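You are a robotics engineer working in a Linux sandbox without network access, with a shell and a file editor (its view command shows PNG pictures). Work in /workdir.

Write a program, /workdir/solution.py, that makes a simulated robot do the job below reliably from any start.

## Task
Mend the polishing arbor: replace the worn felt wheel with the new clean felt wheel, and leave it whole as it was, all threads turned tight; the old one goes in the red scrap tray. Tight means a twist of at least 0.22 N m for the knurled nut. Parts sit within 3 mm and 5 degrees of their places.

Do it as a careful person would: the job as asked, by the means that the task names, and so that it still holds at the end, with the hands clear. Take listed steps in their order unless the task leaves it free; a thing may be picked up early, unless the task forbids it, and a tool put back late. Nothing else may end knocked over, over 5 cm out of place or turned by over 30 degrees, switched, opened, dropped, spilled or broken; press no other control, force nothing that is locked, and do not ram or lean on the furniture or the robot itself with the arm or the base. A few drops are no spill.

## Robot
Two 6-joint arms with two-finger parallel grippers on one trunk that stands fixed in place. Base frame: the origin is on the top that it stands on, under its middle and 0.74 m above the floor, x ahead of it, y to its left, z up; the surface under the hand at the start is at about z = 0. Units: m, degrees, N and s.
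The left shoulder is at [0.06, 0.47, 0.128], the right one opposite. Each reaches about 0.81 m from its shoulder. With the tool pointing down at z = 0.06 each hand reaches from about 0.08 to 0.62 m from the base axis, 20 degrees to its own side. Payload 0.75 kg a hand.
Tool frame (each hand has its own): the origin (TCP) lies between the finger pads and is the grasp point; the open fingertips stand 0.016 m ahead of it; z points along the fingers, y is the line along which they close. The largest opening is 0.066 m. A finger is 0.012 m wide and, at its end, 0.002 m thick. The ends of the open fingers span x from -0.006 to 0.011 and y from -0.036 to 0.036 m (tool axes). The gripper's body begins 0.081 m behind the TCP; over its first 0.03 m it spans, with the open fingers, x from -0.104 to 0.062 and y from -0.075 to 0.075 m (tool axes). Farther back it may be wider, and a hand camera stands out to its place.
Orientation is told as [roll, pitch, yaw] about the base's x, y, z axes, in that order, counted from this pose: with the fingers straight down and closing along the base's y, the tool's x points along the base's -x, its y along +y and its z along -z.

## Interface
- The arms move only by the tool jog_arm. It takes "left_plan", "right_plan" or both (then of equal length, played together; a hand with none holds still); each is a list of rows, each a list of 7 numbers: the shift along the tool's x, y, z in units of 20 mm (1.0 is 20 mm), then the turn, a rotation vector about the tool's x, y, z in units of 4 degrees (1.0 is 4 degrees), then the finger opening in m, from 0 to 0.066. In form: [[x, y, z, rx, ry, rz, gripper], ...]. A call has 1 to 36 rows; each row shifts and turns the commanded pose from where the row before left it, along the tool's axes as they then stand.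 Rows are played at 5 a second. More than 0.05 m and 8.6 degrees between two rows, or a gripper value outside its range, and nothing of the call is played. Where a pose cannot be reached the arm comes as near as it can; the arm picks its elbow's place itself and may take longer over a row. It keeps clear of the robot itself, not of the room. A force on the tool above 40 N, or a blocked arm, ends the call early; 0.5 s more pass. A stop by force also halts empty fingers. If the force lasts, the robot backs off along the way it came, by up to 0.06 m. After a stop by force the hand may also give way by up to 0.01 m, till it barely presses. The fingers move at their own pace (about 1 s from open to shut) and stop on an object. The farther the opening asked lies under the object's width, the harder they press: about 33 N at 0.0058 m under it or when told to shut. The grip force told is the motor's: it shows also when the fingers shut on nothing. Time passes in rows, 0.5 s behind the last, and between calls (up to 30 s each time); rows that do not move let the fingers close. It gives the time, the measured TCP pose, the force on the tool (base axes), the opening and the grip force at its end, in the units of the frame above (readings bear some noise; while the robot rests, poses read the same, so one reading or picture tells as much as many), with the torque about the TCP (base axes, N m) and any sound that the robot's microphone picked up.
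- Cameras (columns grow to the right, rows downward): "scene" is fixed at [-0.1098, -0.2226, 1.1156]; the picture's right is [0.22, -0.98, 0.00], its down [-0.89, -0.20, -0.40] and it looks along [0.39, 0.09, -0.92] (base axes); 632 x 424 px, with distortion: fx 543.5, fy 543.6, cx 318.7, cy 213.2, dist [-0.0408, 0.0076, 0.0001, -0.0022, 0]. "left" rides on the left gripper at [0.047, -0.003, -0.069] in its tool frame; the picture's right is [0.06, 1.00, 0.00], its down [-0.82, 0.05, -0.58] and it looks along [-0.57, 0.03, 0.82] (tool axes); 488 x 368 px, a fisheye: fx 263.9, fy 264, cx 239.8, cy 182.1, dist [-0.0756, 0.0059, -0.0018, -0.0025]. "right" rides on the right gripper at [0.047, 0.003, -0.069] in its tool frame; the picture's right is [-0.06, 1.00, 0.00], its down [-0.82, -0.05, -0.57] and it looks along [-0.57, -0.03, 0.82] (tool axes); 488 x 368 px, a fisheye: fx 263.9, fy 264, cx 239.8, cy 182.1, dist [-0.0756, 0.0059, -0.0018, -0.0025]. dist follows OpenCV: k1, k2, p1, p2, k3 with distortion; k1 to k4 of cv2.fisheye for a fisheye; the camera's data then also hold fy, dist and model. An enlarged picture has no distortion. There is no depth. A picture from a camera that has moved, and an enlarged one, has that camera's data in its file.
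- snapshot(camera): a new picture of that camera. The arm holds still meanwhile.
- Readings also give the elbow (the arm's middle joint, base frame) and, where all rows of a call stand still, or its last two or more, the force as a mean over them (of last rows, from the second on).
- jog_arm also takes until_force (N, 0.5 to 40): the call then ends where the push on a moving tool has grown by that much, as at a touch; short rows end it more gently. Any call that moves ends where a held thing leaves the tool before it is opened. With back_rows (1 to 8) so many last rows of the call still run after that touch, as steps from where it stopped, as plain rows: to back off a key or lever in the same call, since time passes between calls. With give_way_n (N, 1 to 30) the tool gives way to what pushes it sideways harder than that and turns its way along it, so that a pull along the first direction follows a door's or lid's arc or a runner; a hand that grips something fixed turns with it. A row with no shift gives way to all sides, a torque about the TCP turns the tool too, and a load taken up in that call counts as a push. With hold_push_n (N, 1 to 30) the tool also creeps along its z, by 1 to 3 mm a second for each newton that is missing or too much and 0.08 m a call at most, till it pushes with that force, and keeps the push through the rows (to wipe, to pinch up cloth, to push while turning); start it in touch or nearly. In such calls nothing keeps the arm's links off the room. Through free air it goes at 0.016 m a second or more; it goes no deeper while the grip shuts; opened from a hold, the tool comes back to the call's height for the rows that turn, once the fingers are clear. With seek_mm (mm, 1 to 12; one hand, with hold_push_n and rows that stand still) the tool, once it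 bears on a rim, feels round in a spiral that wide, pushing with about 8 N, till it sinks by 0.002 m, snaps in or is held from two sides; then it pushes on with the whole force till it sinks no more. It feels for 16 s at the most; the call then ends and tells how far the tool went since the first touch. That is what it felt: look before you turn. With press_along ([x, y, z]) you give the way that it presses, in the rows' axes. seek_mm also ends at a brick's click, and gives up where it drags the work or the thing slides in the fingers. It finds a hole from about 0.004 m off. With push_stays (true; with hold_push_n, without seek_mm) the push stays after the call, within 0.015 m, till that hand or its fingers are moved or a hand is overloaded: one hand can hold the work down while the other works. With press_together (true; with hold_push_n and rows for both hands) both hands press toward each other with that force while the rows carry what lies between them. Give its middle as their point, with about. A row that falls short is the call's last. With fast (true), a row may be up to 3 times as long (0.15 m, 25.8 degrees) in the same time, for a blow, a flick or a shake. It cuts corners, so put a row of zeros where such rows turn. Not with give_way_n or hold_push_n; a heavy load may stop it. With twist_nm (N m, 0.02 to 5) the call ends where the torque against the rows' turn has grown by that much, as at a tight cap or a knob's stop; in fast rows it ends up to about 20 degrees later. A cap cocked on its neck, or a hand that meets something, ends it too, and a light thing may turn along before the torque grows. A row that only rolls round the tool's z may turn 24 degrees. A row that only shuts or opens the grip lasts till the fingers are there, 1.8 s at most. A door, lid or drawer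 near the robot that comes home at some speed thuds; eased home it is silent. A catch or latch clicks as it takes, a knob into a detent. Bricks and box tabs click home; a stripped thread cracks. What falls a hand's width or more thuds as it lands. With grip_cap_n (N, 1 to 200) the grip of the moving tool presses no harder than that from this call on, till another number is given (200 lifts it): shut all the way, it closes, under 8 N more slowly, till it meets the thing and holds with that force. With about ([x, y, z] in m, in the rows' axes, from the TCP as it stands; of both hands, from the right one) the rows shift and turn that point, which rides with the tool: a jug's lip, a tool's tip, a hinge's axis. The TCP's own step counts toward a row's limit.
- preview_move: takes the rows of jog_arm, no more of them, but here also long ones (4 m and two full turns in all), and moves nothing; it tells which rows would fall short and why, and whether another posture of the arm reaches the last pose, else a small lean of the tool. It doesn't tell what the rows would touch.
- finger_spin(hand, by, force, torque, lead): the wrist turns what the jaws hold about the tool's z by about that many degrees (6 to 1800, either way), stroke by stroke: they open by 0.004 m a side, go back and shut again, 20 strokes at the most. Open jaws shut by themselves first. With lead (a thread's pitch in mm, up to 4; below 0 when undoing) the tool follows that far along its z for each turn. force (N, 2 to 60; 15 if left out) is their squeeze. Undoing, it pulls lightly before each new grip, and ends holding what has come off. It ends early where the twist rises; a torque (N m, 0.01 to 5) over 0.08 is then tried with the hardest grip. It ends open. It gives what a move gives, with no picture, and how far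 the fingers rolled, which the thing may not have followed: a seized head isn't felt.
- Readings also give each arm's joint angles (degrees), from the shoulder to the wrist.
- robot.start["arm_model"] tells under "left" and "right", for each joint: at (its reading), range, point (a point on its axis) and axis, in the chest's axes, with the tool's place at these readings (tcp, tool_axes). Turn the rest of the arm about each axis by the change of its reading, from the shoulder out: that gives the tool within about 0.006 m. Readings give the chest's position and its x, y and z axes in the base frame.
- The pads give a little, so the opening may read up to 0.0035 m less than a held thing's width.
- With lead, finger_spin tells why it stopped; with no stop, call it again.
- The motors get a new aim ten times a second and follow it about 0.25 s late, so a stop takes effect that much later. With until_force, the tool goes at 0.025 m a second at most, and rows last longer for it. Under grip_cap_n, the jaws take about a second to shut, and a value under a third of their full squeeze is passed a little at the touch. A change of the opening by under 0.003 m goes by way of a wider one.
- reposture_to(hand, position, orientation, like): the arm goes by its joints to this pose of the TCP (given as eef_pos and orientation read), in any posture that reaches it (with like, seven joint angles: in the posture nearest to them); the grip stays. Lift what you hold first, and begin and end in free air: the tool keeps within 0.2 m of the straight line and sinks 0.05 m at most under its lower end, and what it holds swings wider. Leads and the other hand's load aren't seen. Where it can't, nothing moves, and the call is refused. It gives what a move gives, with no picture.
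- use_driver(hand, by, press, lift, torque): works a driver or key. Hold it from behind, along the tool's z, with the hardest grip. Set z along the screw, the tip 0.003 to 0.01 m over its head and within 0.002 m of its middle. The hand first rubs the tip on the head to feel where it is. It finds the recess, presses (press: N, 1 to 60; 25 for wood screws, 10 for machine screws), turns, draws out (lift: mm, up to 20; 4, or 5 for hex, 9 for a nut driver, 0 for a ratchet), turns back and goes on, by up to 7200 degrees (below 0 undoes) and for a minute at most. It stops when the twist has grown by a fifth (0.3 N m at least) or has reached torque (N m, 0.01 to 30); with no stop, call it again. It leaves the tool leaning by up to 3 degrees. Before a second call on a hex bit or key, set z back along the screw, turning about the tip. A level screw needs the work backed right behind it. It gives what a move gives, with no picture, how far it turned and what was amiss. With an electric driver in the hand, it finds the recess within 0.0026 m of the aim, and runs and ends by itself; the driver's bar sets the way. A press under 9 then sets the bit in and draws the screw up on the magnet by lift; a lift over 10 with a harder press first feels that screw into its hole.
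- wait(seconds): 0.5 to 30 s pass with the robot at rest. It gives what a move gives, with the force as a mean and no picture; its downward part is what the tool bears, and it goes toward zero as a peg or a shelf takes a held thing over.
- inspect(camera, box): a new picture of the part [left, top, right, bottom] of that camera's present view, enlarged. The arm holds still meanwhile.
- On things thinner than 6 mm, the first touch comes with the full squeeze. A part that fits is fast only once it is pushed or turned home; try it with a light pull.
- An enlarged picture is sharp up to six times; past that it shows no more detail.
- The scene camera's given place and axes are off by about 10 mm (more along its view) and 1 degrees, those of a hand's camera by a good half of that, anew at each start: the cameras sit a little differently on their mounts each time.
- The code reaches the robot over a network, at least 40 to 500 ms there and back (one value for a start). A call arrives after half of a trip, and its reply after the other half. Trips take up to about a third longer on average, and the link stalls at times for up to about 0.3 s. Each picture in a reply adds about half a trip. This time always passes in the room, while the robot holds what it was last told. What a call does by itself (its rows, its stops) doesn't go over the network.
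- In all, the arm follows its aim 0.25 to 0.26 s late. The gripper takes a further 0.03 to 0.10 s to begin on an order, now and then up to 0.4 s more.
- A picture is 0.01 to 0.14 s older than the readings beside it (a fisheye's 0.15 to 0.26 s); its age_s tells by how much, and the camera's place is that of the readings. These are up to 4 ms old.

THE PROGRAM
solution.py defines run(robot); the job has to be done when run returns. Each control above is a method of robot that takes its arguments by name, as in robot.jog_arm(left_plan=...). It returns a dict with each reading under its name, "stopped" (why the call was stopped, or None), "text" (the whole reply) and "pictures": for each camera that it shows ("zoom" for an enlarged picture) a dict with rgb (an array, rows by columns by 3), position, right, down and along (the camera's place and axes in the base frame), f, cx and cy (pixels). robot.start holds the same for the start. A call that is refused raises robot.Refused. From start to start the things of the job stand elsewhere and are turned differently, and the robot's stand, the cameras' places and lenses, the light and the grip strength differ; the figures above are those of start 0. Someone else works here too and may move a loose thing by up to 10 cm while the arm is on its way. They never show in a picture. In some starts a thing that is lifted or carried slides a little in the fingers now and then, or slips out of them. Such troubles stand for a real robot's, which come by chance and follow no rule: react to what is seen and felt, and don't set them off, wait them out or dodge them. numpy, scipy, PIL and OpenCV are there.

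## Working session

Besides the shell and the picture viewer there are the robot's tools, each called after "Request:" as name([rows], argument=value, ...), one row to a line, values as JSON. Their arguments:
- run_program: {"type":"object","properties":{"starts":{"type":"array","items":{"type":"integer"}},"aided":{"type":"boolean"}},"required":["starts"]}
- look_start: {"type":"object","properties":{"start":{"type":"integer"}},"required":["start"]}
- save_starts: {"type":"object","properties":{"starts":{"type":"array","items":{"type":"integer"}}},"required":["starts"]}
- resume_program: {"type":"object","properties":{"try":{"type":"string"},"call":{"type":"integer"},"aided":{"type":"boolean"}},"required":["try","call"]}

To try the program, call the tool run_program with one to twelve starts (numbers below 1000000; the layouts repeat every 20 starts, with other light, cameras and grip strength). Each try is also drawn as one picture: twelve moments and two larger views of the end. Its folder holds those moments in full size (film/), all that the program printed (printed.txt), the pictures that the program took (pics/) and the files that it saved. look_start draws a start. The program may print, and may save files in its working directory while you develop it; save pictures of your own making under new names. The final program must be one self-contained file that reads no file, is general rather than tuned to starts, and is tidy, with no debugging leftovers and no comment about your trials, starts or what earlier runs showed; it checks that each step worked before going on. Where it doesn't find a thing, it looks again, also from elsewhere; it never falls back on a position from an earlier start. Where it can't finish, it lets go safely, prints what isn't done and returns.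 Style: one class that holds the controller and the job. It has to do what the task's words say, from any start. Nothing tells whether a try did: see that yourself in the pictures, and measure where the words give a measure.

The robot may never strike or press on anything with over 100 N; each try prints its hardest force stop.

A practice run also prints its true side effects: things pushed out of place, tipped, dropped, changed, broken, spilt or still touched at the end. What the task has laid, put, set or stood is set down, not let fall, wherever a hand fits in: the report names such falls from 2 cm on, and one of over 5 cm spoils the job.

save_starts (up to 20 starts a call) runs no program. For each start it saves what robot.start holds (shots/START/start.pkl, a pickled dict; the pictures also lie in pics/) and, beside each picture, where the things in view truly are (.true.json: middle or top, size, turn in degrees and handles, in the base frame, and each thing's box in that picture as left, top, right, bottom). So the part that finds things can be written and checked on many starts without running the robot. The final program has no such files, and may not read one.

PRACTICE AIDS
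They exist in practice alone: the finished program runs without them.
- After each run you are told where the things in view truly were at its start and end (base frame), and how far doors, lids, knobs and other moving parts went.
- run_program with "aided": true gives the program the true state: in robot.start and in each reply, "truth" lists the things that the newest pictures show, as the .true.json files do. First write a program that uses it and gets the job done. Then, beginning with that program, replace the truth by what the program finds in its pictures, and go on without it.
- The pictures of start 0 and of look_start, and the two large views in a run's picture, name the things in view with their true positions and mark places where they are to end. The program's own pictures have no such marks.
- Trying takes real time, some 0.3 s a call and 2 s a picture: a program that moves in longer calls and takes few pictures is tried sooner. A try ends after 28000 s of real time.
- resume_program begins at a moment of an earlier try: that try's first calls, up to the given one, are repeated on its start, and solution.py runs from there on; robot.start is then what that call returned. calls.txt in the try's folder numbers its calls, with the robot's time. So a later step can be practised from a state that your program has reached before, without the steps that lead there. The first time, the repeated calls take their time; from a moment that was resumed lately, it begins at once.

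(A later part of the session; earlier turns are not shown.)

Request:
run_program(starts=[0,1,2,3,4,5,6,7])

```text
start 0: the program ran to its end; ended at 134 s after 91 calls; force stops 0; side effects: felt nut is still touched; picture: runs/017_start0/film.png
truly, at the start (base frame, m): clean felt wheel middle [0.128, 0.16, 0.022], turned -9.0 degrees; knurled nut middle [0.305, 0.12, 0.126], turned -90.0 degrees; worn felt wheel middle [0.305, 0.12, 0.095], turned -90.0 degrees; felt scrap top [0.31, -0.11, 0.004], turned -93.0 degrees; leaflet middle [0.537, 0.221, 0.133], turned -86.0 degrees
truly, at the end (base frame, m): clean felt wheel middle [0.128, 0.16, 0.022], turned -9.0 degrees; knurled nut middle [0.298, 0.317, 0.08], turned -75.0 degrees; worn felt wheel middle [0.305, 0.12, 0.095], turned -90.0 degrees; felt scrap top [0.31, -0.11, 0.004], turned -93.0 degrees; leaflet middle [0.537, 0.221, 0.133], turned -86.0 degrees; red scrap tray middle [0.31, -0.11, 0.015], turned -93.0 degrees
FAILED remove_nut Setback('the nut does not sit right in the fingers') call 88

start 1: the program ran to its end; ended at 137 s after 74 calls; force stops 0; side effects: felt nut is still touched; picture: runs/017_start1/film.png
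truly, at the start (base frame, m): clean felt wheel middle [0.343, 0.282, 0.022], turned 26.0 degrees; knurled nut middle [0.255, 0.07, 0.126], turned -90.0 degrees; worn felt wheel middle [0.255, 0.07, 0.095], turned -90.0 degrees; felt scrap top [0.26, -0.16, 0.004], turned -93.0 degrees; red scrap tray middle [0.26, -0.16, 0.015], turned -93.0 degrees; leaflet middle [0.549, 0.107, 0.133], turned -89.0 degrees
truly, at the end (base frame, m): clean felt wheel middle [0.343, 0.282, 0.022], turned 26.0 degrees; knurled nut middle [0.172, 0.235, 0.081], turned -117.0 degrees; worn felt wheel middle [0.255, 0.07, 0.095], turned -90.0 degrees; felt scrap top [0.26, -0.16, 0.004], turned -93.0 degrees; red scrap tray middle [0.26, -0.16, 0.015], turned -93.0 degrees; leaflet middle [0.549, 0.107, 0.133], turned -89.0 degrees
FAILED remove_nut Setback('the nut does not sit right in the fingers') call 71

start 2: the program ran to its end; ended at 151 s after 79 calls; force stops 0; side effects: felt nut is still touched; picture: runs/017_start2/film.png
truly, at the start (base frame, m): clean felt wheel middle [0.218, 0.199, 0.022], turned -32.0 degrees; knurled nut middle [0.305, -0.03, 0.126], turned -90.0 degrees; worn felt wheel middle [0.305, -0.03, 0.095], turned -90.0 degrees; felt scrap top [0.31, -0.26, 0.004], turned -93.0 degrees; red scrap tray middle [0.31, -0.26, 0.015], turned -93.0 degrees; leaflet middle [0.578, -0.105, 0.133], turned -83.0 degrees
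truly, at the end (base frame, m): clean felt wheel middle [0.218, 0.199, 0.022], turned -32.0 degrees; knurled nut middle [0.143, -0.178, 0.081], turned -102.0 degrees; worn felt wheel middle [0.305, -0.03, 0.095], turned -90.0 degrees; felt scrap top [0.31, -0.26, 0.004], turned -93.0 degrees; red scrap tray middle [0.31, -0.26, 0.015], turned -93.0 degrees; leaflet middle [0.578, -0.105, 0.133], turned -83.0 degrees
FAILED remove_nut Setback('the nut does not sit right in the fingers') call 76

start 3: the program ran to its end; ended at 129 s after 80 calls; force stops 0; side effects: felt nut is still touched; picture: runs/017_start3/film.png
truly, at the start (base frame, m): clean felt wheel middle [0.392, 0.153, 0.022], turned -141.0 degrees; knurled nut middle [0.305, 0.02, 0.126], turned -90.0 degrees; worn felt wheel middle [0.305, 0.02, 0.095], turned -90.0 degrees; felt scrap top [0.31, -0.21, 0.004], turned -93.0 degrees; red scrap tray middle [0.31, -0.21, 0.015], turned -93.0 degrees; leaflet middle [0.603, -0.027, 0.133], turned -91.0 degrees
truly, at the end (base frame, m): clean felt wheel middle [0.392, 0.153, 0.022], turned -141.0 degrees; knurled nut middle [0.197, 0.175, 0.08], turned -115.0 degrees; worn felt wheel middle [0.305, 0.02, 0.095], turned -90.0 degrees; felt scrap top [0.31, -0.21, 0.004], turned -93.0 degrees; red scrap tray middle [0.31, -0.21, 0.015], turned -93.0 degrees; leaflet middle [0.603, -0.027, 0.133], turned -91.0 degrees
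FAILED remove_nut Setback('the nut does not sit right in the fingers') call 77

start 4: the program ran to its end; ended at 147 s after 74 calls; force stops 0; side effects: felt nut is still touched; picture: runs/017_start4/film.png
truly, at the start (base frame, m): clean felt wheel middle [0.318, 0.204, 0.022], turned -82.0 degrees; knurled nut middle [0.305, 0.02, 0.126], turned -90.0 degrees; worn felt wheel middle [0.305, 0.02, 0.095], turned -90.0 degrees; felt scrap top [0.31, -0.21, 0.004], turned -93.0 degrees; red scrap tray middle [0.31, -0.21, 0.015], turned -93.0 degrees; leaflet middle [0.567, 0.08, 0.133], turned -91.0 degrees
truly, at the end (base frame, m): clean felt wheel middle [0.318, 0.204, 0.022], turned -82.0 degrees; knurled nut middle [0.119, 0.201, 0.079], turned -122.0 degrees; worn felt wheel middle [0.305, 0.02, 0.095], turned -90.0 degrees; felt scrap top [0.31, -0.21, 0.004], turned -93.0 degrees; red scrap tray middle [0.31, -0.21, 0.015], turned -93.0 degrees
FAILED remove_nut Setback('the nut does not sit right in the fingers') call 71

start 5: the program ran to its end; ended at 153 s after 86 calls; force stops 0; side effects: felt nut is still touched; picture: runs/017_start5/film.png
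truly, at the start (base frame, m): clean felt wheel middle [0.23, 0.154, 0.022], turned -129.0 degrees; knurled nut middle [0.205, -0.03, 0.126], turned -90.0 degrees; worn felt wheel middle [0.205, -0.03, 0.095], turned -90.0 degrees; felt scrap top [0.21, -0.26, 0.004], turned -93.0 degrees; leaflet middle [0.46, 0.096, 0.133], turned -80.0 degrees; red scrap tray middle [0.21, -0.26, 0.015], turned -93.0 degrees
truly, at the end (base frame, m): clean felt wheel middle [0.23, 0.154, 0.022], turned -129.0 degrees; knurled nut middle [0.084, -0.159, 0.081], turned -91.0 degrees; worn felt wheel middle [0.205, -0.03, 0.095], turned -90.0 degrees; felt scrap top [0.21, -0.26, 0.004], turned -93.0 degrees; red scrap tray middle [0.21, -0.26, 0.015], turned -93.0 degrees; leaflet middle [0.46, 0.096, 0.133], turned -80.0 degrees
FAILED remove_nut Setback('the nut does not sit right in the fingers') call 83

start 6: the program ran to its end; ended at 137 s after 92 calls; force stops 0; side effects: felt nut is still touched; picture: runs/017_start6/film.png
truly, at the start (base frame, m): clean felt wheel middle [0.35, 0.181, 0.022], turned 0.0 degrees; knurled nut middle [0.255, -0.03, 0.126], turned -90.0 degrees; worn felt wheel middle [0.255, -0.03, 0.095], turned -90.0 degrees; felt scrap top [0.26, -0.26, 0.004], turned -93.0 degrees; red scrap tray middle [0.26, -0.26, 0.015], turned -93.0 degrees; leaflet middle [0.542, 0.009, 0.133], turned -98.0 degrees
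truly, at the end (base frame, m): clean felt wheel middle [0.35, 0.181, 0.022], turned 0.0 degrees; knurled nut middle [0.084, -0.207, 0.079], turned -90.0 degrees; worn felt wheel middle [0.255, -0.03, 0.095], turned -90.0 degrees; felt scrap top [0.26, -0.26, 0.004], turned -93.0 degrees; red scrap tray middle [0.26, -0.26, 0.015], turned -93.0 degrees
FAILED remove_nut Setback('the nut does not sit right in the fingers') call 89

start 7: the program ran to its end; ended at 123 s after 76 calls; force stops 0; side effects: felt nut is still touched; picture: runs/017_start7/film.png
truly, at the start (base frame, m): clean felt wheel middle [0.156, 0.314, 0.022], turned 44.0 degrees; knurled nut middle [0.255, 0.07, 0.126], turned -90.0 degrees; worn felt wheel middle [0.255, 0.07, 0.095], turned -90.0 degrees; felt scrap top [0.26, -0.16, 0.004], turned -93.0 degrees; leaflet middle [0.441, 0.186, 0.133], turned -94.0 degrees; red scrap tray middle [0.26, -0.16, 0.015], turned -93.0 degrees
truly, at the end (base frame, m): clean felt wheel middle [0.156, 0.314, 0.022], turned 44.0 degrees; knurled nut middle [0.116, 0.162, 0.08], turned -137.0 degrees; worn felt wheel middle [0.255, 0.07, 0.095], turned -90.0 degrees; felt scrap top [0.26, -0.16, 0.004], turned -93.0 degrees; leaflet middle [0.441, 0.186, 0.133], turned -94.0 degrees; red scrap tray middle [0.26, -0.16, 0.015], turned -93.0 degrees
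FAILED remove_nut Setback('the nut does not sit right in the fingers') call 73
```

```bash
cd /workdir; cat dev/p1_head.py
```

```text
"""Replace the felt wheel of a polishing arbor.

The arms' readings are only a rough guide, so every fine move is steered by fitting the
parts' outlines to a hand camera's picture.  Lengths are in metres, angles in radians.
"""
from collections import namedtuple
from types import SimpleNamespace

import cv2
import numpy as np
from scipy.spatial.transform import Rotation

inv, norm, rad = np.linalg.inv, np.linalg.norm, np.radians

# The robot
HANDS = ("left", "right")
OTHER = dict(zip(HANDS, HANDS[::-1]))
JOINTS = [0, 1, 3, 4, 5, 6]
DOWN = np.diag([-1.0, 1.0, -1.0])
UP = np.array([0.0, 0.0, 1.0])
OPEN = 0.066
TIP = 0.016
REACH = 0.555                         # from shoulder to wrist, short of a straight elbow
LEANS = rad(np.arange(0, 46, 2))
CLEAR = 0.19                          # the TCP's height on the way from place to place
LOOKOUTS = [("left", (0.2, 0.12, 0.28)), ("right", (0.2, -0.12, 0.28)),
            ("left", (0.2, 0.3, 0.28)), ("right", (0.2, -0.3, 0.28))]
# A finger's outline as the hand camera sees it; y counts from the finger's inner face.
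FINGER = np.array([[13.9, 13.2, -10], [8.8, 1.5, 16], [8.8, -0.1, 16],
                   [-1.2, -0.1, 16], [-10.7, 2.5, -10]]) / 1000

# The parts
FLANGE_TOP, WHEEL_HEIGHT, FELT_HEIGHT, NUT_HEIGHT = 0.073, 0.044, 0.029, 0.017
NUT_SEAT = FLANGE_TOP + WHEEL_HEIGHT
STUD_TOP, THREAD = 0.128, 0.010
WHEEL_RADIUS, HUB_RADIUS, NUT_RADIUS, PIN_OFFSET = 0.05, 0.024, 0.021, 0.0165
STROKE = rad(288)                     # one turn of the wrist
LEAD = 0.00175 * STROKE / (2 * np.pi)  # and how far it moves the nut
TIGHT = 0.34                          # N m, well over the 0.22 that is asked for
WOOD = np.array([140.0, 113.0, 81.0])  # the bench, by which pictures are colour-balanced


class Trouble(Exception):
    """A step did not work and cannot be put right."""


class Setback(Exception):
    """A step did not work this time, and can be begun again."""


# ---------------------------------------------------------------- poses

def pose(position=(0, 0, 0), axes=np.eye(3)):
    T = np.eye(4)
    T[:3, :3], T[:3, 3] = axes, position
    return T


def turn(vector):
    return Rotation.from_rotvec(vector).as_matrix()


def turn_vector(axes):
    return Rotation.from_matrix(axes).as_rotvec()


def yawed(angle):
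    return turn(UP * angle)


def apply(T, points):
    return np.asarray(points) @ T[:3, :3].T + T[:3, 3]


def raised(T, height):
    return pose(UP * height) @ T


def difference(A, B):
    """The shift and turn, in base axes, that take pose B to pose A."""
    return np.r_[A[:3, 3] - B[:3, 3], turn_vector(A[:3, :3] @ B[:3, :3].T)]


def nudged(T, change):
    return pose(T[:3, 3] + change[:3], turn(change[3:]) @ T[:3, :3])


def wrap(angle, period=2 * np.pi):
    return (angle + period / 2) % period - period / 2


def yaw_of(axes):
    """The share of a rotation that is about the vertical."""
    q = Rotation.from_matrix(axes).as_quat()
    return wrap(2 * np.arctan2(q[2], q[3]))


def tilt_of(T):
    return np.arccos(np.clip(T[2, 2], -1, 1))


def levelled(T):
    return pose(T[:3, 3], yawed(yaw_of(T[:3, :3])))


def tool_axes(yaw, lean=0.0):
    """Fingers down, then leant about their closing line so that the wrist falls back."""
    return yawed(yaw) @ turn([0, -lean, 0]) @ DOWN


# ---------------------------------------------------------------- shapes

# A convex outline.  tint: how the colour changes from outside to inside (None: anyhow).
# An outline with a colour is a solid body, and hides those listed after it.
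# Only its points above a given height are fitted.
Outline = namedtuple("Outline", "name points tint colour weight above", defaults=(None, None, 1.0, -1.0))
DARKER, BRIGHTER, BLUER = (-0.6, -0.6, -0.6), (0, 0, 1), (-1, 0, 1)


def rings(*profile, centre=(0, 0), count=60):
    angle = np.linspace(0, 2 * np.pi, count, endpoint=False)
    return np.vstack([np.c_[centre[0] + r * np.cos(angle), centre[1] + r * np.sin(angle),
                            np.full(count, z)] for r, z in profile])


def slab(x, y, corner, *heights):
    return np.array([[sx * a, sy * b, z] for z in heights for sx in (1, -1) for sy in (1, -1)
                     for a, b in ((x, y - corner), (x - corner, y))])


def placed(shape, T):
    return [part._replace(points=apply(T, part.points)) for part in shape]


def points_of(shape):
    return np.vstack([part.points for part in shape])


NUT = [Outline("hole", rings((0.00635, NUT_HEIGHT)), DARKER),
       Outline("rim", rings((0.0208, NUT_HEIGHT))),
       Outline("nut", rings((NUT_RADIUS, 0.004), (NUT_RADIUS, NUT_HEIGHT)), None, "grey", 0.0)]
HUB_HOLES = [Outline("bore", rings((0.0083, WHEEL_HEIGHT)), DARKER)] + [
    Outline("pin hole", rings((0.0036, WHEEL_HEIGHT), centre=(x, 0), count=24), DARKER)
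    for x in (PIN_OFFSET, -PIN_OFFSET)]
HUB = Outline("hub", rings((0.0239, FELT_HEIGHT), (0.0239, WHEEL_HEIGHT)), BLUER, "blue")
FELT = Outline("felt", rings((0.0466, 0), (WHEEL_RADIUS, 0.0034), (WHEEL_RADIUS, 0.0256),
                             (0.0466, FELT_HEIGHT)), None, "dark")
WORN_WHEEL = [HUB, FELT]
CLEAN_WHEEL = [HUB, FELT._replace(tint=BRIGHTER, colour="pale")]
PLATE = [Outline("screw", rings((0.0057, 0.012), (0.0057, 0.016), centre=(x, y), count=24),
                 (0, -1, -1)) for x in (0.043, -0.043) for y in (0.058, -0.058)] + [
    Outline("plate", np.vstack([slab(0.0599, 0.0748, 0.012, 0, 0.011),
                                slab(0.0589, 0.0738, 0.012, 0.012)]), (-1, 1, 0), "teal", 1.0, 0.008)]
STUD = Outline("stud", rings((0.0057, NUT_SEAT), (0.0057, STUD_TOP - 0.0007), (0.005, STUD_TOP)),
               DARKER, "dark")
SPINDLE = [STUD, Outline("shaft", rings((0.008, FLANGE_TOP), (0.008, 0.115)), None, "any", 0.0),
           Outline("flange", rings((0.0301, FLANGE_TOP)), None, "grey"),
           Outline("housing", rings((0.034, 0.012), (0.034, 0.042), (0.03, FLANGE_TOP)), None, "any", 0.0)]
TRAY = [Outline("tray", slab(0.085, 0.08, 0.005, 0.002, 0.03), (1, -1, -1), "red")]
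ON_FLANGE, ON_HUB = pose(UP * FLANGE_TOP), pose(UP * NUT_SEAT)

# marker: the part whose colour gives the thing away; floor: the height that the fingertips
# come down to; width: the gap between the fingers that hold it.
Thing = namedtuple("Thing", "shape marker floor width", defaults=(None, None))
THINGS = {"arbor": Thing(placed(NUT, ON_HUB) + placed(WORN_WHEEL, ON_FLANGE) + PLATE, "hub"),
          "nut": Thing(NUT, "nut", 0.004, 0.0405),
          "worn wheel": Thing(WORN_WHEEL, "hub", FELT_HEIGHT + 0.003, 0.0465),
          "clean wheel": Thing(CLEAN_WHEEL, "hub", FELT_HEIGHT + 0.003, 0.0465),
          "tray": Thing(TRAY, "tray")}


# ---------------------------------------------------------------- pictures

def project(view, points):
    p = apply(inv(view.camera), points)
    return p[:, :2] / np.maximum(p[:, 2:], 0.005) * view.f + view.centre


def on_plane(view, pixel, height):
    ray = view.camera[:3, :3] @ np.r_[(np.asarray(pixel[:2]) - view.centre) / view.f, 1]
    return view.camera[:3, 3] + ray * (height - view.camera[2, 3]) / min(ray[2], -1e-3)


def cover(view, bodies, margin=0):
    """The mask of the pixels that these convex bodies cover."""
    mask = np.zeros(view.image.shape[:2], np.uint8)
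    for points in bodies:
        hull = cv2.convexHull(np.clip(project(view, points), -9999, 9999).round().astype(np.int32))
        cv2.fillConvexPoly(mask, hull, 1)
        if margin:
            cv2.polylines(mask, [hull], True, 1, 2 * margin)
    return mask > 0


def colours(image):
    """Masks of the colours that tell the things apart."""
    r, g, b = cv2.GaussianBlur(image, (0, 0), 0.7).transpose(2, 0, 1)
    total = r + g + b + 30
    red = (r - np.maximum(g, b)) / total > 0.25
    wood = ((r - b) / total > 0.1) & ((r - g) / total > 0.03) & (total > 130) & ~red
    plain = (abs(r - b) / total < 0.09) & (abs(r - g) / total < 0.04)
    return dict(red=red, wood=wood, blue=(b - np.maximum(r, g)) / total > 0.12,
                teal=((g - r) / total > 0.05) & ((b - g) / total < 0.06),
                pale=plain & (b > 112), dark=plain & (b <= 112), grey=plain, any=total > 0)


def prepare(view):
    """Add a picture's colour masks to it, sharp and softened."""
    view.colours = colours(view.image)
    view.patches = {name: cv2.GaussianBlur(mask * np.float32(60), (0, 0), 2)
                    for name, mask in view.colours.items()}
    return view


def blobs(mask, least=12):
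    """The column, row and area of a mask's patches, the largest first."""
    _, _, stats, middles = cv2.connectedComponentsWithStats(mask.astype(np.uint8))
    area = stats[1:, cv2.CC_STAT_AREA]
    return [np.r_[middles[i + 1], area[i]] for i in np.argsort(-area)[:12] if area[i] >= least]


def bareness(view, spot):
    """The share of the bench around a spot that shows bare wood."""
    pixels = project(view, rings((0.02, 0), (0.04, 0), (0.06, 0), centre=spot, count=24))
    column, row = pixels[((pixels >= 0) & (pixels < view.image.shape[1::-1])).all(axis=1)].astype(int).T
    seen = ~view.hidden[row, column]
    return view.colours["wood"][row, column][seen].sum() / max(seen.sum(), 12)


def trace(view, part, T):
    """Evenly spread points on a part's outline, with its outward normals in the picture."""
    pixels = project(view, apply(T, part.points))
    if part.name == "finger":
        a, b = np.arange(len(pixels) - 1), np.arange(1, len(pixels))
    else:
        a = cv2.convexHull(pixels.astype(np.float32), returnPoints=False)[:, 0]
        b = np.roll(a, -1)
    along = pixels[b] - pixels[a]
    length = norm(along, axis=1) + 1e-9
    ends = np.r_[0, np.cumsum(length)]
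    count = int(np.clip(ends[-1] / 4, 16, 240))
    s = (np.arange(count) + 0.5) * ends[-1] / count
    k = np.searchsorted(ends, s) - 1
    share = ((s - ends[k]) / length[k])[:, None]
    return (part.points[a[k]] * (1 - share) + part.points[b[k]] * share,
            along[k, ::-1] * [1, -1] / length[k, None], ends[-1])


def find_edges(image, pixels, normals, tint, reach):
    """How far along each normal the best edge lies, and how strong it is."""
    s = np.arange(-reach - 1, reach + 1.01, 0.5)
    grid = (pixels[:, None] + normals[:, None] * s[None, :, None]).astype(np.float32)
    values = np.atleast_3d(cv2.remap(image, grid[..., 0], grid[..., 1], cv2.INTER_LINEAR,
                                     borderMode=cv2.BORDER_REPLICATE))
    step = values[:, :-2] - values[:, 2:]
    step = norm(step, axis=2) if tint is None else step @ np.array(tint, float)
    s = s[1:-1]
    k = np.argmax((step * np.exp(-0.5 * (s / reach) ** 2))[:, 1:-1], axis=1) + 1
    before, peak, after = (step[np.arange(len(k)), k + i] for i in (-1, 0, 1))
    fine = np.clip((before - after) / np.minimum(before - 2 * peak + after, -1e-6), -2, 2) / 4
    return s[k] + fine, np.where((peak >= before) & (peak >= after), peak, 0)


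def match(view, shape, T, reach):
    """Pair a shape's visible outline points with edges: of colour patches if the reach is long."""
    hidden, size = view.hidden.copy(), np.array(view.image.shape[1::-1])
    rough = reach > 6 and any(part.colour for part in shape)
    found = []
    for part in shape:
        if part.colour not in (None, "any") if rough else part.weight:
            points, normals, length = trace(view, part, T)
            pixels = project(view, apply(T, points))
            column, row = np.clip(pixels, 0, size - 1).astype(int).T
            seen = ((pixels > 3) & (pixels < size - 4)).all(axis=1) & ~hidden[row, column]
            seen &= points[:, 2] > part.above
            image, tint = (view.patches[part.colour], [1]) if rough else (view.image, part.tint)
            offset, strength = find_edges(image, pixels, normals, tint, min(reach, max(2, length / 8)))
            found.append([x[seen] for x in (
                points, normals, pixels + normals * offset[:, None],
                (part.weight or 0.3) * (strength > 3), np.full(len(seen), part.name))])
        if part.colour:
            hidden |= cover(view, [apply(T, part.points)], 2)
    return [np.concatenate(x) for x in zip(*found)]


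def regions(view, shape, T):
    """The pixels in which each solid part of a shape shows."""
    hidden, masks = view.hidden.copy(), {}
    for part in shape:
        if part.colour:
            masks[part.name] = cover(view, [apply(T, part.points)]) & ~hidden
            hidden |= masks[part.name]
    return masks


def fit(view, shape, guess, reach=24, slack=(0.02, 0.1, 0.1)):
    """Fit a shape's outlines to a picture, starting from a guess at its pose.

    slack is how far the guess may be off in place, tilt and yaw.  The result holds the pose,
    score (the share of the visible outline that lies on edges) and, for each part, hits (how
    many of its points do) and fill (the share of it that has the right colour).
    """
    middle = pose(UP * points_of(shape)[:, 2].max())
    prior = 1 / np.array([slack[0]] * 3 + [slack[1]] * 2 + [slack[2]]) ** 2
    T = guess
    for reach in [r for r in (reach, reach, 0.7 * reach, 0.5 * reach) if r > 6] + [6, 5, 4, 3, 2.5]:
        points, normals, edges, weights, names = match(view, shape, T, reach)
        scale = reach / (3 if reach > 6 else 5)
        for _ in range(4):
            world = apply(T, points)
            p = apply(inv(view.camera), world)
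            miss = ((project(view, world) - edges) * normals).sum(axis=1)
            slope = np.c_[normals, -(normals * p[:, :2]).sum(axis=1) / p[:, 2]]
            slope = slope * view.f / p[:, 2:] @ view.camera[:3, :3].T
            J = np.c_[slope, np.cross(world - (T @ middle)[:3, 3], slope)]
            w = weights / (scale ** 2 + miss ** 2)
            change = np.linalg.solve(
                J.T @ (J * w[:, None]) + np.diag(prior),
                J.T @ (w * miss) + prior * difference(T @ middle, guess @ middle))
            T = nudged(T @ middle, -change) @ inv(middle)
    good = (abs(miss) < 1) & (weights > 0)
    masks = regions(view, shape, T)
    return SimpleNamespace(
        pose=T, score=good.sum() / max(len(good), 30),
        hits={part.name: int(good[names == part.name].sum()) for part in shape},
        fill={part.name: view.colours[part.colour][masks[part.name]].sum() / max(masks[part.name].sum(), 1)
              for part in shape if part.colour})


def convincing(view, result):
    return result.score > (0.35 if view.name == "scene" else 0.5) and min(result.fill.values()) > 0.4


def turned_to_holes(view, T):
    """A wheel's pose, turned about its axis so that the pin holes lie on the darkest spots."""
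    def brightness(T):
        pixels = project(view, apply(T, points_of(HUB_HOLES[1:]) * 0.7 + 0.3 * np.repeat(
            [part.points.mean(axis=0) for part in HUB_HOLES[1:]], 24, axis=0)))
        return cv2.remap(view.image[..., 2], *pixels.T[:, None].astype(np.float32), cv2.INTER_LINEAR).mean()
    return min((T @ pose(axes=yawed(angle)) for angle in rad(np.arange(-90, 90, 2))), key=brightness)


def candidates(view, shape, guess, marker):
    """The guess, slid over the bench so that the marker part covers each patch of its colour."""
    part = next(part for part in shape if part.name == marker)
    top = part.points[part.points[:, 2] == part.points[:, 2].max()].mean(axis=0)
    height = apply(guess, top)[2]
    for blob in blobs(view.colours[part.colour] & ~view.hidden):
        T = pose(on_plane(view, blob, height) - apply(guess, top)) @ guess
        rows, columns = np.nonzero(regions(view, shape, T)[marker])
        if 0.35 < blob[2] / (len(rows) + 1) < 2.5:
            yield pose(on_plane(view, blob, height)
                       - on_plane(view, (columns.mean(), rows.mean()), height)) @ T
```

```bash
cd /workdir; cat dev/p2_ctrl.py; cat dev/dbg.py; cat dev/e9.py; cat dev/mk.sh dev/off.sh
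```

```text
class ArborJob:
    """Drives both arms and carries out the repair."""

    def __init__(self, robot):
        self.robot = robot
        self.now = robot.start
        self.lenses = {name: {k: v for k, v in picture.items() if k != "rgb"}
                       | {"size": picture["rgb"].shape[1::-1]}
                       for name, picture in robot.start["pictures"].items()}
        self.gains = {name: np.ones(3, np.float32) for name in self.lenses}
        self.scene = self.camera_pose(self.lenses["scene"])
        self.things, self.places = dict(THINGS), {}
        self.arms = {}
        for hand in HANDS:
            model = robot.start["arm_model"][hand]
            chest = np.array(robot.start["chest position"])
            self.arms[hand] = SimpleNamespace(
                zero=rad(model["at"])[JOINTS], limits=rad(model["range"])[JOINTS],
                points=np.array(model["point"])[JOINTS] + chest,
                axes=np.array(model["axis"])[JOINTS],
                tool=pose(model["tcp"] + chest,
                          Rotation.from_matrix(np.transpose(model["tool_axes"])).as_matrix()),
                mount=inv(self.reading(hand)) @ self.camera_pose(self.lenses[hand]),
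                command=self.reading(hand), opening=OPEN,
                load=None, held=None,  # what it holds, and that thing's pose in the tool's frame
                sag=np.zeros(6),      # by how much each joint's command has to lead it at rest
                error=np.zeros(6))    # from the tool's pose as read to its pose as seen

    # ------------------------------------------------------------ readings and the arm's model

    def reading(self, hand):
        angles = Rotation.from_euler("xyz", self.now[hand + "_orientation"], degrees=True)
        return pose(self.now[hand + "_eef_pos"], angles.as_matrix() @ DOWN)

    def tool(self, hand):
        """The tool's pose, corrected by what the hand's camera last saw."""
        return nudged(self.reading(hand), self.arms[hand].error)

    def joints(self, hand):
        return rad(self.now[hand + "_joint angles"])[JOINTS]

    def gap(self, hand):
        return self.now[hand + "_finger_gap"]

    def bearing(self, hand, position):
        """The direction and the level distance from the hand's shoulder."""
        x, y = (position - self.arms[hand].points[1])[:2]
        return np.arctan2(y, x), np.hypot(x, y)

    def forward(self, hand, joints):
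        """The tool's pose and Jacobian at these joint angles."""
        arm, T, axes, points = self.arms[hand], np.eye(4), [], []
        for axis, point, angle in zip(arm.axes, arm.points, joints - arm.zero):
            axes.append(T[:3, :3] @ axis)
            points.append(apply(T, point))
            R = cv2.Rodrigues(axis * angle)[0]
            T = T @ pose(point - R @ point, R)
        T = T @ arm.tool
        return T, np.c_[np.cross(axes, T[:3, 3] - points), axes].T

    def inverse(self, hand, goal, joints):
        """Joint angles for a pose, found from nearby ones, and the Jacobian there."""
        for _ in range(20):
            T, J = self.forward(hand, joints)
            step = np.linalg.solve(J.T @ J + 1e-6 * np.eye(6), J.T @ difference(goal, T))
            joints = joints + step / max(1, norm(step) / 0.3)
            if norm(step) < 1e-4:
                break
        return joints, J

    def friction(self, hand):
        """How far each joint's command must lead it, beyond its sag, before it moves."""
        reach = self.bearing(hand, self.reading(hand)[:3, 3])[1]
        return rad([0.1, 1.4 * reach, 0.22, 0.15, 0.12, 0.15])

    # ------------------------------------------------------------ motion

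    def path(self, hand, start, goal, count):
        """Poses on a straight line, eased at the ends, turning the way the wrist can."""
        ends = []
        for T in (start, goal):
            axes = T[:3, :3] @ DOWN
            heading = self.bearing(hand, T[:3, 3])[0]
            yaw = heading + wrap(yaw_of(axes) - heading)
            ends.append(np.r_[T[:3, 3], yaw, turn_vector(yawed(-yaw) @ axes)])
        span = ends[1] - ends[0]
        count = int(max(count, np.ceil(1.4 * norm(span[3:]) / rad(7.5))))
        t = np.arange(1, count + 1) / count
        between = ends[0] + np.outer(t - 0.4 * np.sin(2 * np.pi * t) / (2 * np.pi), span)
        return [pose(x[:3], yawed(x[3]) @ turn(x[4:]) @ DOWN) for x in between]

    def play(self, hand, commands, **options):
        """Send commanded poses as rows.  Returns why the arm stopped early, if it did."""
        arm = self.arms[hand]
        for first in range(0, len(commands), 36):
            rows = []
            for T in commands[first:first + 36]:
                step = inv(arm.command) @ T
                rows.append([*map(float, step[:3, 3] / 0.02),
                             *map(float, turn_vector(step[:3, :3]) / rad(4)), arm.opening])
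                arm.command = T
            self.now = self.robot.jog_arm(**{hand + "_plan": rows}, **options)
            if self.now["stopped"]:
                arm.command = self.reading(hand)
                break
        if arm.load and abs(self.gap(hand) - THINGS[arm.load].width) > 0.005:
            name, arm.load = arm.load, None
            raise Setback(f"the {name} slipped out of the fingers")
        return self.now["stopped"]

    def resync(self, hand):
        """Take up the command again after the robot has moved the hand by itself."""
        J = self.forward(hand, self.joints(hand))[1]
        self.arms[hand].command = nudged(self.reading(hand), J @ self.arms[hand].sag)

    def move(self, hand, goal, speed=0.12, free=True, **options):
        """Go straight to a pose, each joint's command leading it by its sag and friction."""
        arm, start = self.arms[hand], self.reading(hand)
        goal = nudged(goal, -arm.error)
        joints = self.inverse(hand, start, self.joints(hand))[0]
        band, commands = self.friction(hand), []
        path = self.path(hand, start, goal, max(1, np.ceil(5 * norm(difference(goal, start)[:3]) / speed)))
        for T in path:
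            ahead, J = self.inverse(hand, T, joints)
            side = np.clip((ahead - joints) * len(path) / rad(0.08), -1, 1)
            commands.append(nudged(T, J @ (arm.sag + side * band)))
            joints = ahead
        stopped = self.play(hand, commands + commands[-1:] * (len(path) > 3), **options)
        if free and not stopped:
            short = np.linalg.solve(J.T @ J + 1e-4 * np.eye(6), J.T @ difference(goal, self.reading(hand)))
            arm.sag += 0.6 * np.clip(short, -0.03, 0.03)
        return stopped

    def settle(self, hand, goal, within=0.0005, speed=0.06, tries=8):
        """Move, and correct until the readings are at the pose."""
        for _ in range(tries):
            stopped = self.move(hand, goal, speed)
            miss = difference(goal, self.tool(hand))
            if stopped or (norm(miss[:2]) < within and abs(miss[2]) < 2 * within
                           and norm(miss[3:]) < 20 * within):
                return stopped
        return None

    def grip(self, hand, opening, **options):
        self.arms[hand].opening = float(opening)
        self.play(hand, [self.arms[hand].command] * 3, **options)
        return self.gap(hand)

    # ------------------------------------------------------------ cameras

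    @staticmethod
    def camera_pose(lens):
        axes = np.column_stack([lens["right"], lens["down"], lens["along"]])
        return pose(lens["position"], Rotation.from_matrix(axes).as_matrix())

    def eye(self, name):
        return self.tool(name) @ self.arms[name].mount if name in HANDS else self.scene

    def fingers(self, hand, length=1.0):
        """Both fingers' outlines in the tool's frame."""
        outline = FINGER.copy()
        outline[[0, 4]] += (FINGER[[0, 4]] - FINGER[[1, 3]]) * (length - 1)
        outline[:, 1] += self.gap(hand) / 2
        return [outline[::-1], outline * [1, -1, 1]]

    def look(self, name, points=None):
        """An undistorted picture, enlarged to hold the given points."""
        lens, camera = self.lenses[name], self.eye(name)
        size = np.array(lens["size"])
        box = np.array([0, 0, *size]) if name == "scene" else np.r_[0.14, 0, 0.86, 0.75] * [*size, *size]
        if points is not None:
            p = apply(inv(camera), points)
            off_axis = norm(p[:, :2], axis=1) + 1e-9
            angle = np.arctan2(off_axis, p[:, 2])
            radius = (angle * (1 + lens["dist"][0] * angle ** 2) if lens["model"] == "fisheye"
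                      else np.tan(np.minimum(angle, 1.2)))
            pixels = p[:, :2] * (lens["f"] * radius / off_axis)[:, None] + [lens["cx"], lens["cy"]]
            low = np.clip(pixels.min(axis=0) - 10, box[:2], box[2:] - 60)
            box = np.r_[low, np.clip(pixels.max(axis=0) + 10, low + 60, box[2:])]
        picture = self.robot.inspect(camera=name, box=[int(x) for x in box])["pictures"]["zoom"]
        image = cv2.GaussianBlur(picture["rgb"].astype(np.float32), (0, 0), 0.8)
        wood = colours(image * self.gains[name])["wood"]
        if wood.mean() > 0.15:
            self.gains[name] = (WOOD / np.median(image[wood], axis=0)).astype(np.float32)
        view = SimpleNamespace(name=name, image=image * self.gains[name], camera=camera,
                               f=picture["f"], centre=np.array([picture["cx"], picture["cy"]]))
        view.hidden = cover(view, [apply(self.tool(name), finger) for finger in self.fingers(name, 2.6)]
                            if name in HANDS else [], 4)
        return prepare(view)

    def calibrate(self, hand):
        """Find how the camera really sits on the hand, from the open fingers in its picture."""
        arm, tool = self.arms[hand], self.tool(hand)
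        shape = [Outline("finger", points, (-0.6, -0.6, -0.3)) for points in self.fingers(hand)]
        view = self.look(hand, apply(tool, np.vstack(self.fingers(hand, 1.3) + [[0.02, 0, TIP]])))
        view.hidden[:] = False
        best = max((fit(view, shape, tool @ pose(shift), 30, (0.01, 0.01, 0.01))
                    for shift in [(0, 0, 0), (0.006, 0, 0), (-0.006, 0, 0), (0, 0.006, 0), (0, -0.006, 0)]),
                   key=lambda result: result.score)
        if best.score > 0.7:
            arm.mount = inv(best.pose) @ view.camera
        return best.score > 0.7

    def anchor(self, name, seen, known):
        """Correct a camera's pose so that a thing it has seen is where it is known to be."""
        if name in HANDS:
            self.arms[name].error = difference(known @ inv(seen) @ self.tool(name), self.reading(name))
        else:
            self.scene = known @ inv(seen) @ self.scene


import pickle, os, sys, types
_m=types.ModuleType('arb'); sys.modules['arb']=_m
for _c in (Thing,Outline): _c.__module__='arb'; setattr(_m,_c.__name__,_c)
np.set_printoptions(precision=4,suppress=True,linewidth=170)
_LOG=[]
def log(*a):
    with open('log.txt','a') as f: print(*a,file=f)
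def say(*a): log(*a); print(*a)
_fit=fit; _N=[0]; _LAST={}
def draw(view,shape,T,col=(0,255,0)):
    if not hasattr(view,'dbg'): view.dbg=np.ascontiguousarray(np.clip(view.image,0,255).astype(np.uint8)[...,::-1])
    for part in shape:
        if part.weight:
            for u in project(view,apply(T,trace(view,part,T)[0]))[::2]:
                if 0<=u[0]<view.dbg.shape[1]-1 and 0<=u[1]<view.dbg.shape[0]-1: view.dbg[int(u[1]+.5),int(u[0]+.5)]=col
    cv2.imwrite(f'v{view.n:03d}_{view.name}.png',view.dbg)
def fit(view,shape,guess,*a,**k):
    r=_fit(view,shape,guess,*a,**k)
    draw(view,shape,r.pose,(0,255,0) if r.score>.6 else (0,0,255))
    log(f'   fit v{view.n}',f'{r.score:.2f}',' '.join(f'{k}:{v}'+(f'/{r.fill[k]:.2f}' if k in r.fill else '') for k,v in r.hits.items()),'moved',fmt(difference(r.pose,guess)))
    return r
def fmt(d): return 'mm %5.1f %5.1f %5.1f deg %5.1f %5.1f %5.1f'%(*(d[:3]*1e3),*np.degrees(d[3:]))
class Spy:
    def __init__(s,r): s._r=r; s.start=r.start; s.Refused=r.Refused; s.n=0; s.job=None
    def __getattr__(s,k):
        f=getattr(s._r,k)
        def g(**a):
            r=f(**a); s.n+=1
            if k!='inspect':
                h=a.get('hand') or ('left' if 'left_plan' in a else 'right')
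                o={x:y for x,y in a.items() if 'plan' not in x and x!='hand'}
                extra=[l for l in r['text'].split('\n') if not l.startswith(('time','left_','right_','chest','left joints','right joints','truth'))and not(l.startswith('stops so far'))]
                if h+'_eef_pos' in r and (s.job is None or extra or o or len(a.get(h+'_plan',[]))!=1): log(f"#{s.n} {r['time']:.0f}s {k[:6]} {h[0]} {len(a.get(h+'_plan',[]))}",o or '',np.array(r[h+'_eef_pos'])*1e3,r[h+'_orientation'],'F',r[h+'_contact_force'],'M',r[h+'_wrist_torque'][2],'g',r[h+'_finger_gap'],r[h+'_grip_force'],' | '.join(extra))
            return r
        return g
class Dev(ArborJob):
    def __init__(s,robot,state=None):
        spy=Spy(robot)
        if state:
            d=pickle.load(open(state,'rb')); spy.n=d.pop('_n'); s.__dict__.update(d); s.robot=spy
            if 'left_eef_pos' in robot.start:
                old=s.now;s.now=robot.start
                for h in HANDS:
                    if norm(np.array(old[h+'_eef_pos'])-s.now[h+'_eef_pos'])>0.001 or abs(old[h+'_orientation'][2]-s.now[h+'_orientation'][2])>1: s.resync(h)
        else: super().__init__(spy)
        spy.job=s
    def save(s,tag):
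        d={k:v for k,v in s.__dict__.items() if k!='robot'}; d['now']={k:v for k,v in s.now.items() if k!='pictures'}; d['_n']=s.robot.n
        pickle.dump(d,open(f'state_{tag}.pkl','wb')); log('== saved',tag,'at call',s.robot.n)
    def look(s,name,*a,**k):
        v=super().look(name,*a,**k); v.n=s.robot.n
        d=dict(v.__dict__); d['image']=v.image.astype(np.float16); d.pop('colours');d.pop('patches')
        if name in HANDS: d['tool']=s.tool(name); d['gap']=s.gap(name)
        pickle.dump(d,open(f'v{v.n:03d}.pkl','wb')); draw(v,[],None)
        return v
    def check_hold(s,h):
        old=s.arms[h].held; super().check_hold(h); log('HOLD',s.arms[h].load,fmt(difference(s.arms[h].held,old)),'pos',(s.arms[h].held[:3,3]*1e3).round(1))
    def lower(s,h,goal,*a,**k):
        s._low=[]; 
        try: r=super().lower(h,goal,*a,**k)
        finally: log('LOWER',s.arms[h].load,' '.join('%.1f/%.0f'%((z-goal[2,3])*1e3,f) for z,f in s._low[-24:])); s._low=None
        return r
    def move(s,h,*a,**k):
        r=super().move(h,*a,**k)
        if getattr(s,'_low',None) is not None: s._low.append((s.tool(h)[2,3],s.now[h+'_contact_force'][2]))
        return r
    def twist(s,h):
        t=super().twist(h); log('TWIST %.2f roll %.0f'%(t,np.degrees(s.wrist_roll(h)))); return t
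    def lifts_off(s,h):
        z=s.tool(h)[2,3]; s._low=[]; r=super().lifts_off(h); log('PULL',r,'%.1f F %.0f'%((s._low[0][0]-z)*1e3,s._low[0][1])); s._low=None; return r

def loadview(f):
    v=SimpleNamespace(**pickle.load(open(f,'rb'))); v.image=v.image.astype(np.float32); return prepare(v)
def run(robot):
    j=Dev(robot)
    for step in (j.survey,j.remove_nut,j.scrap_worn_wheel,j.mount_clean_wheel,j.fit_nut):
        try: step(); j.save(step.__name__)
        except (Trouble,Setback,robot.Refused) as e:
            say('FAILED',step.__name__,repr(e),'call',j.robot.n); j.save('fail')
            for c in ('scene',)+HANDS: j.look(c)
            return
    for h in HANDS: j.park(h)
    say('DONE')
#!/bin/bash
cd /workdir/dev; cat p1_head.py p2_ctrl.py $(ls p3_job.py 2>/dev/null) dbg.py $1 > ../solution.py; python3 -m py_compile ../solution.py
#!/bin/bash
# offline test: off.sh script.py
mkdir -p /tmp/off; rm -f /tmp/off/*; cd /workdir/dev; cat p1_head.py p2_ctrl.py $(ls p3_job.py 2>/dev/null) dbg.py $1 > /tmp/off/t.py; cd /tmp/off; python3 t.py
```

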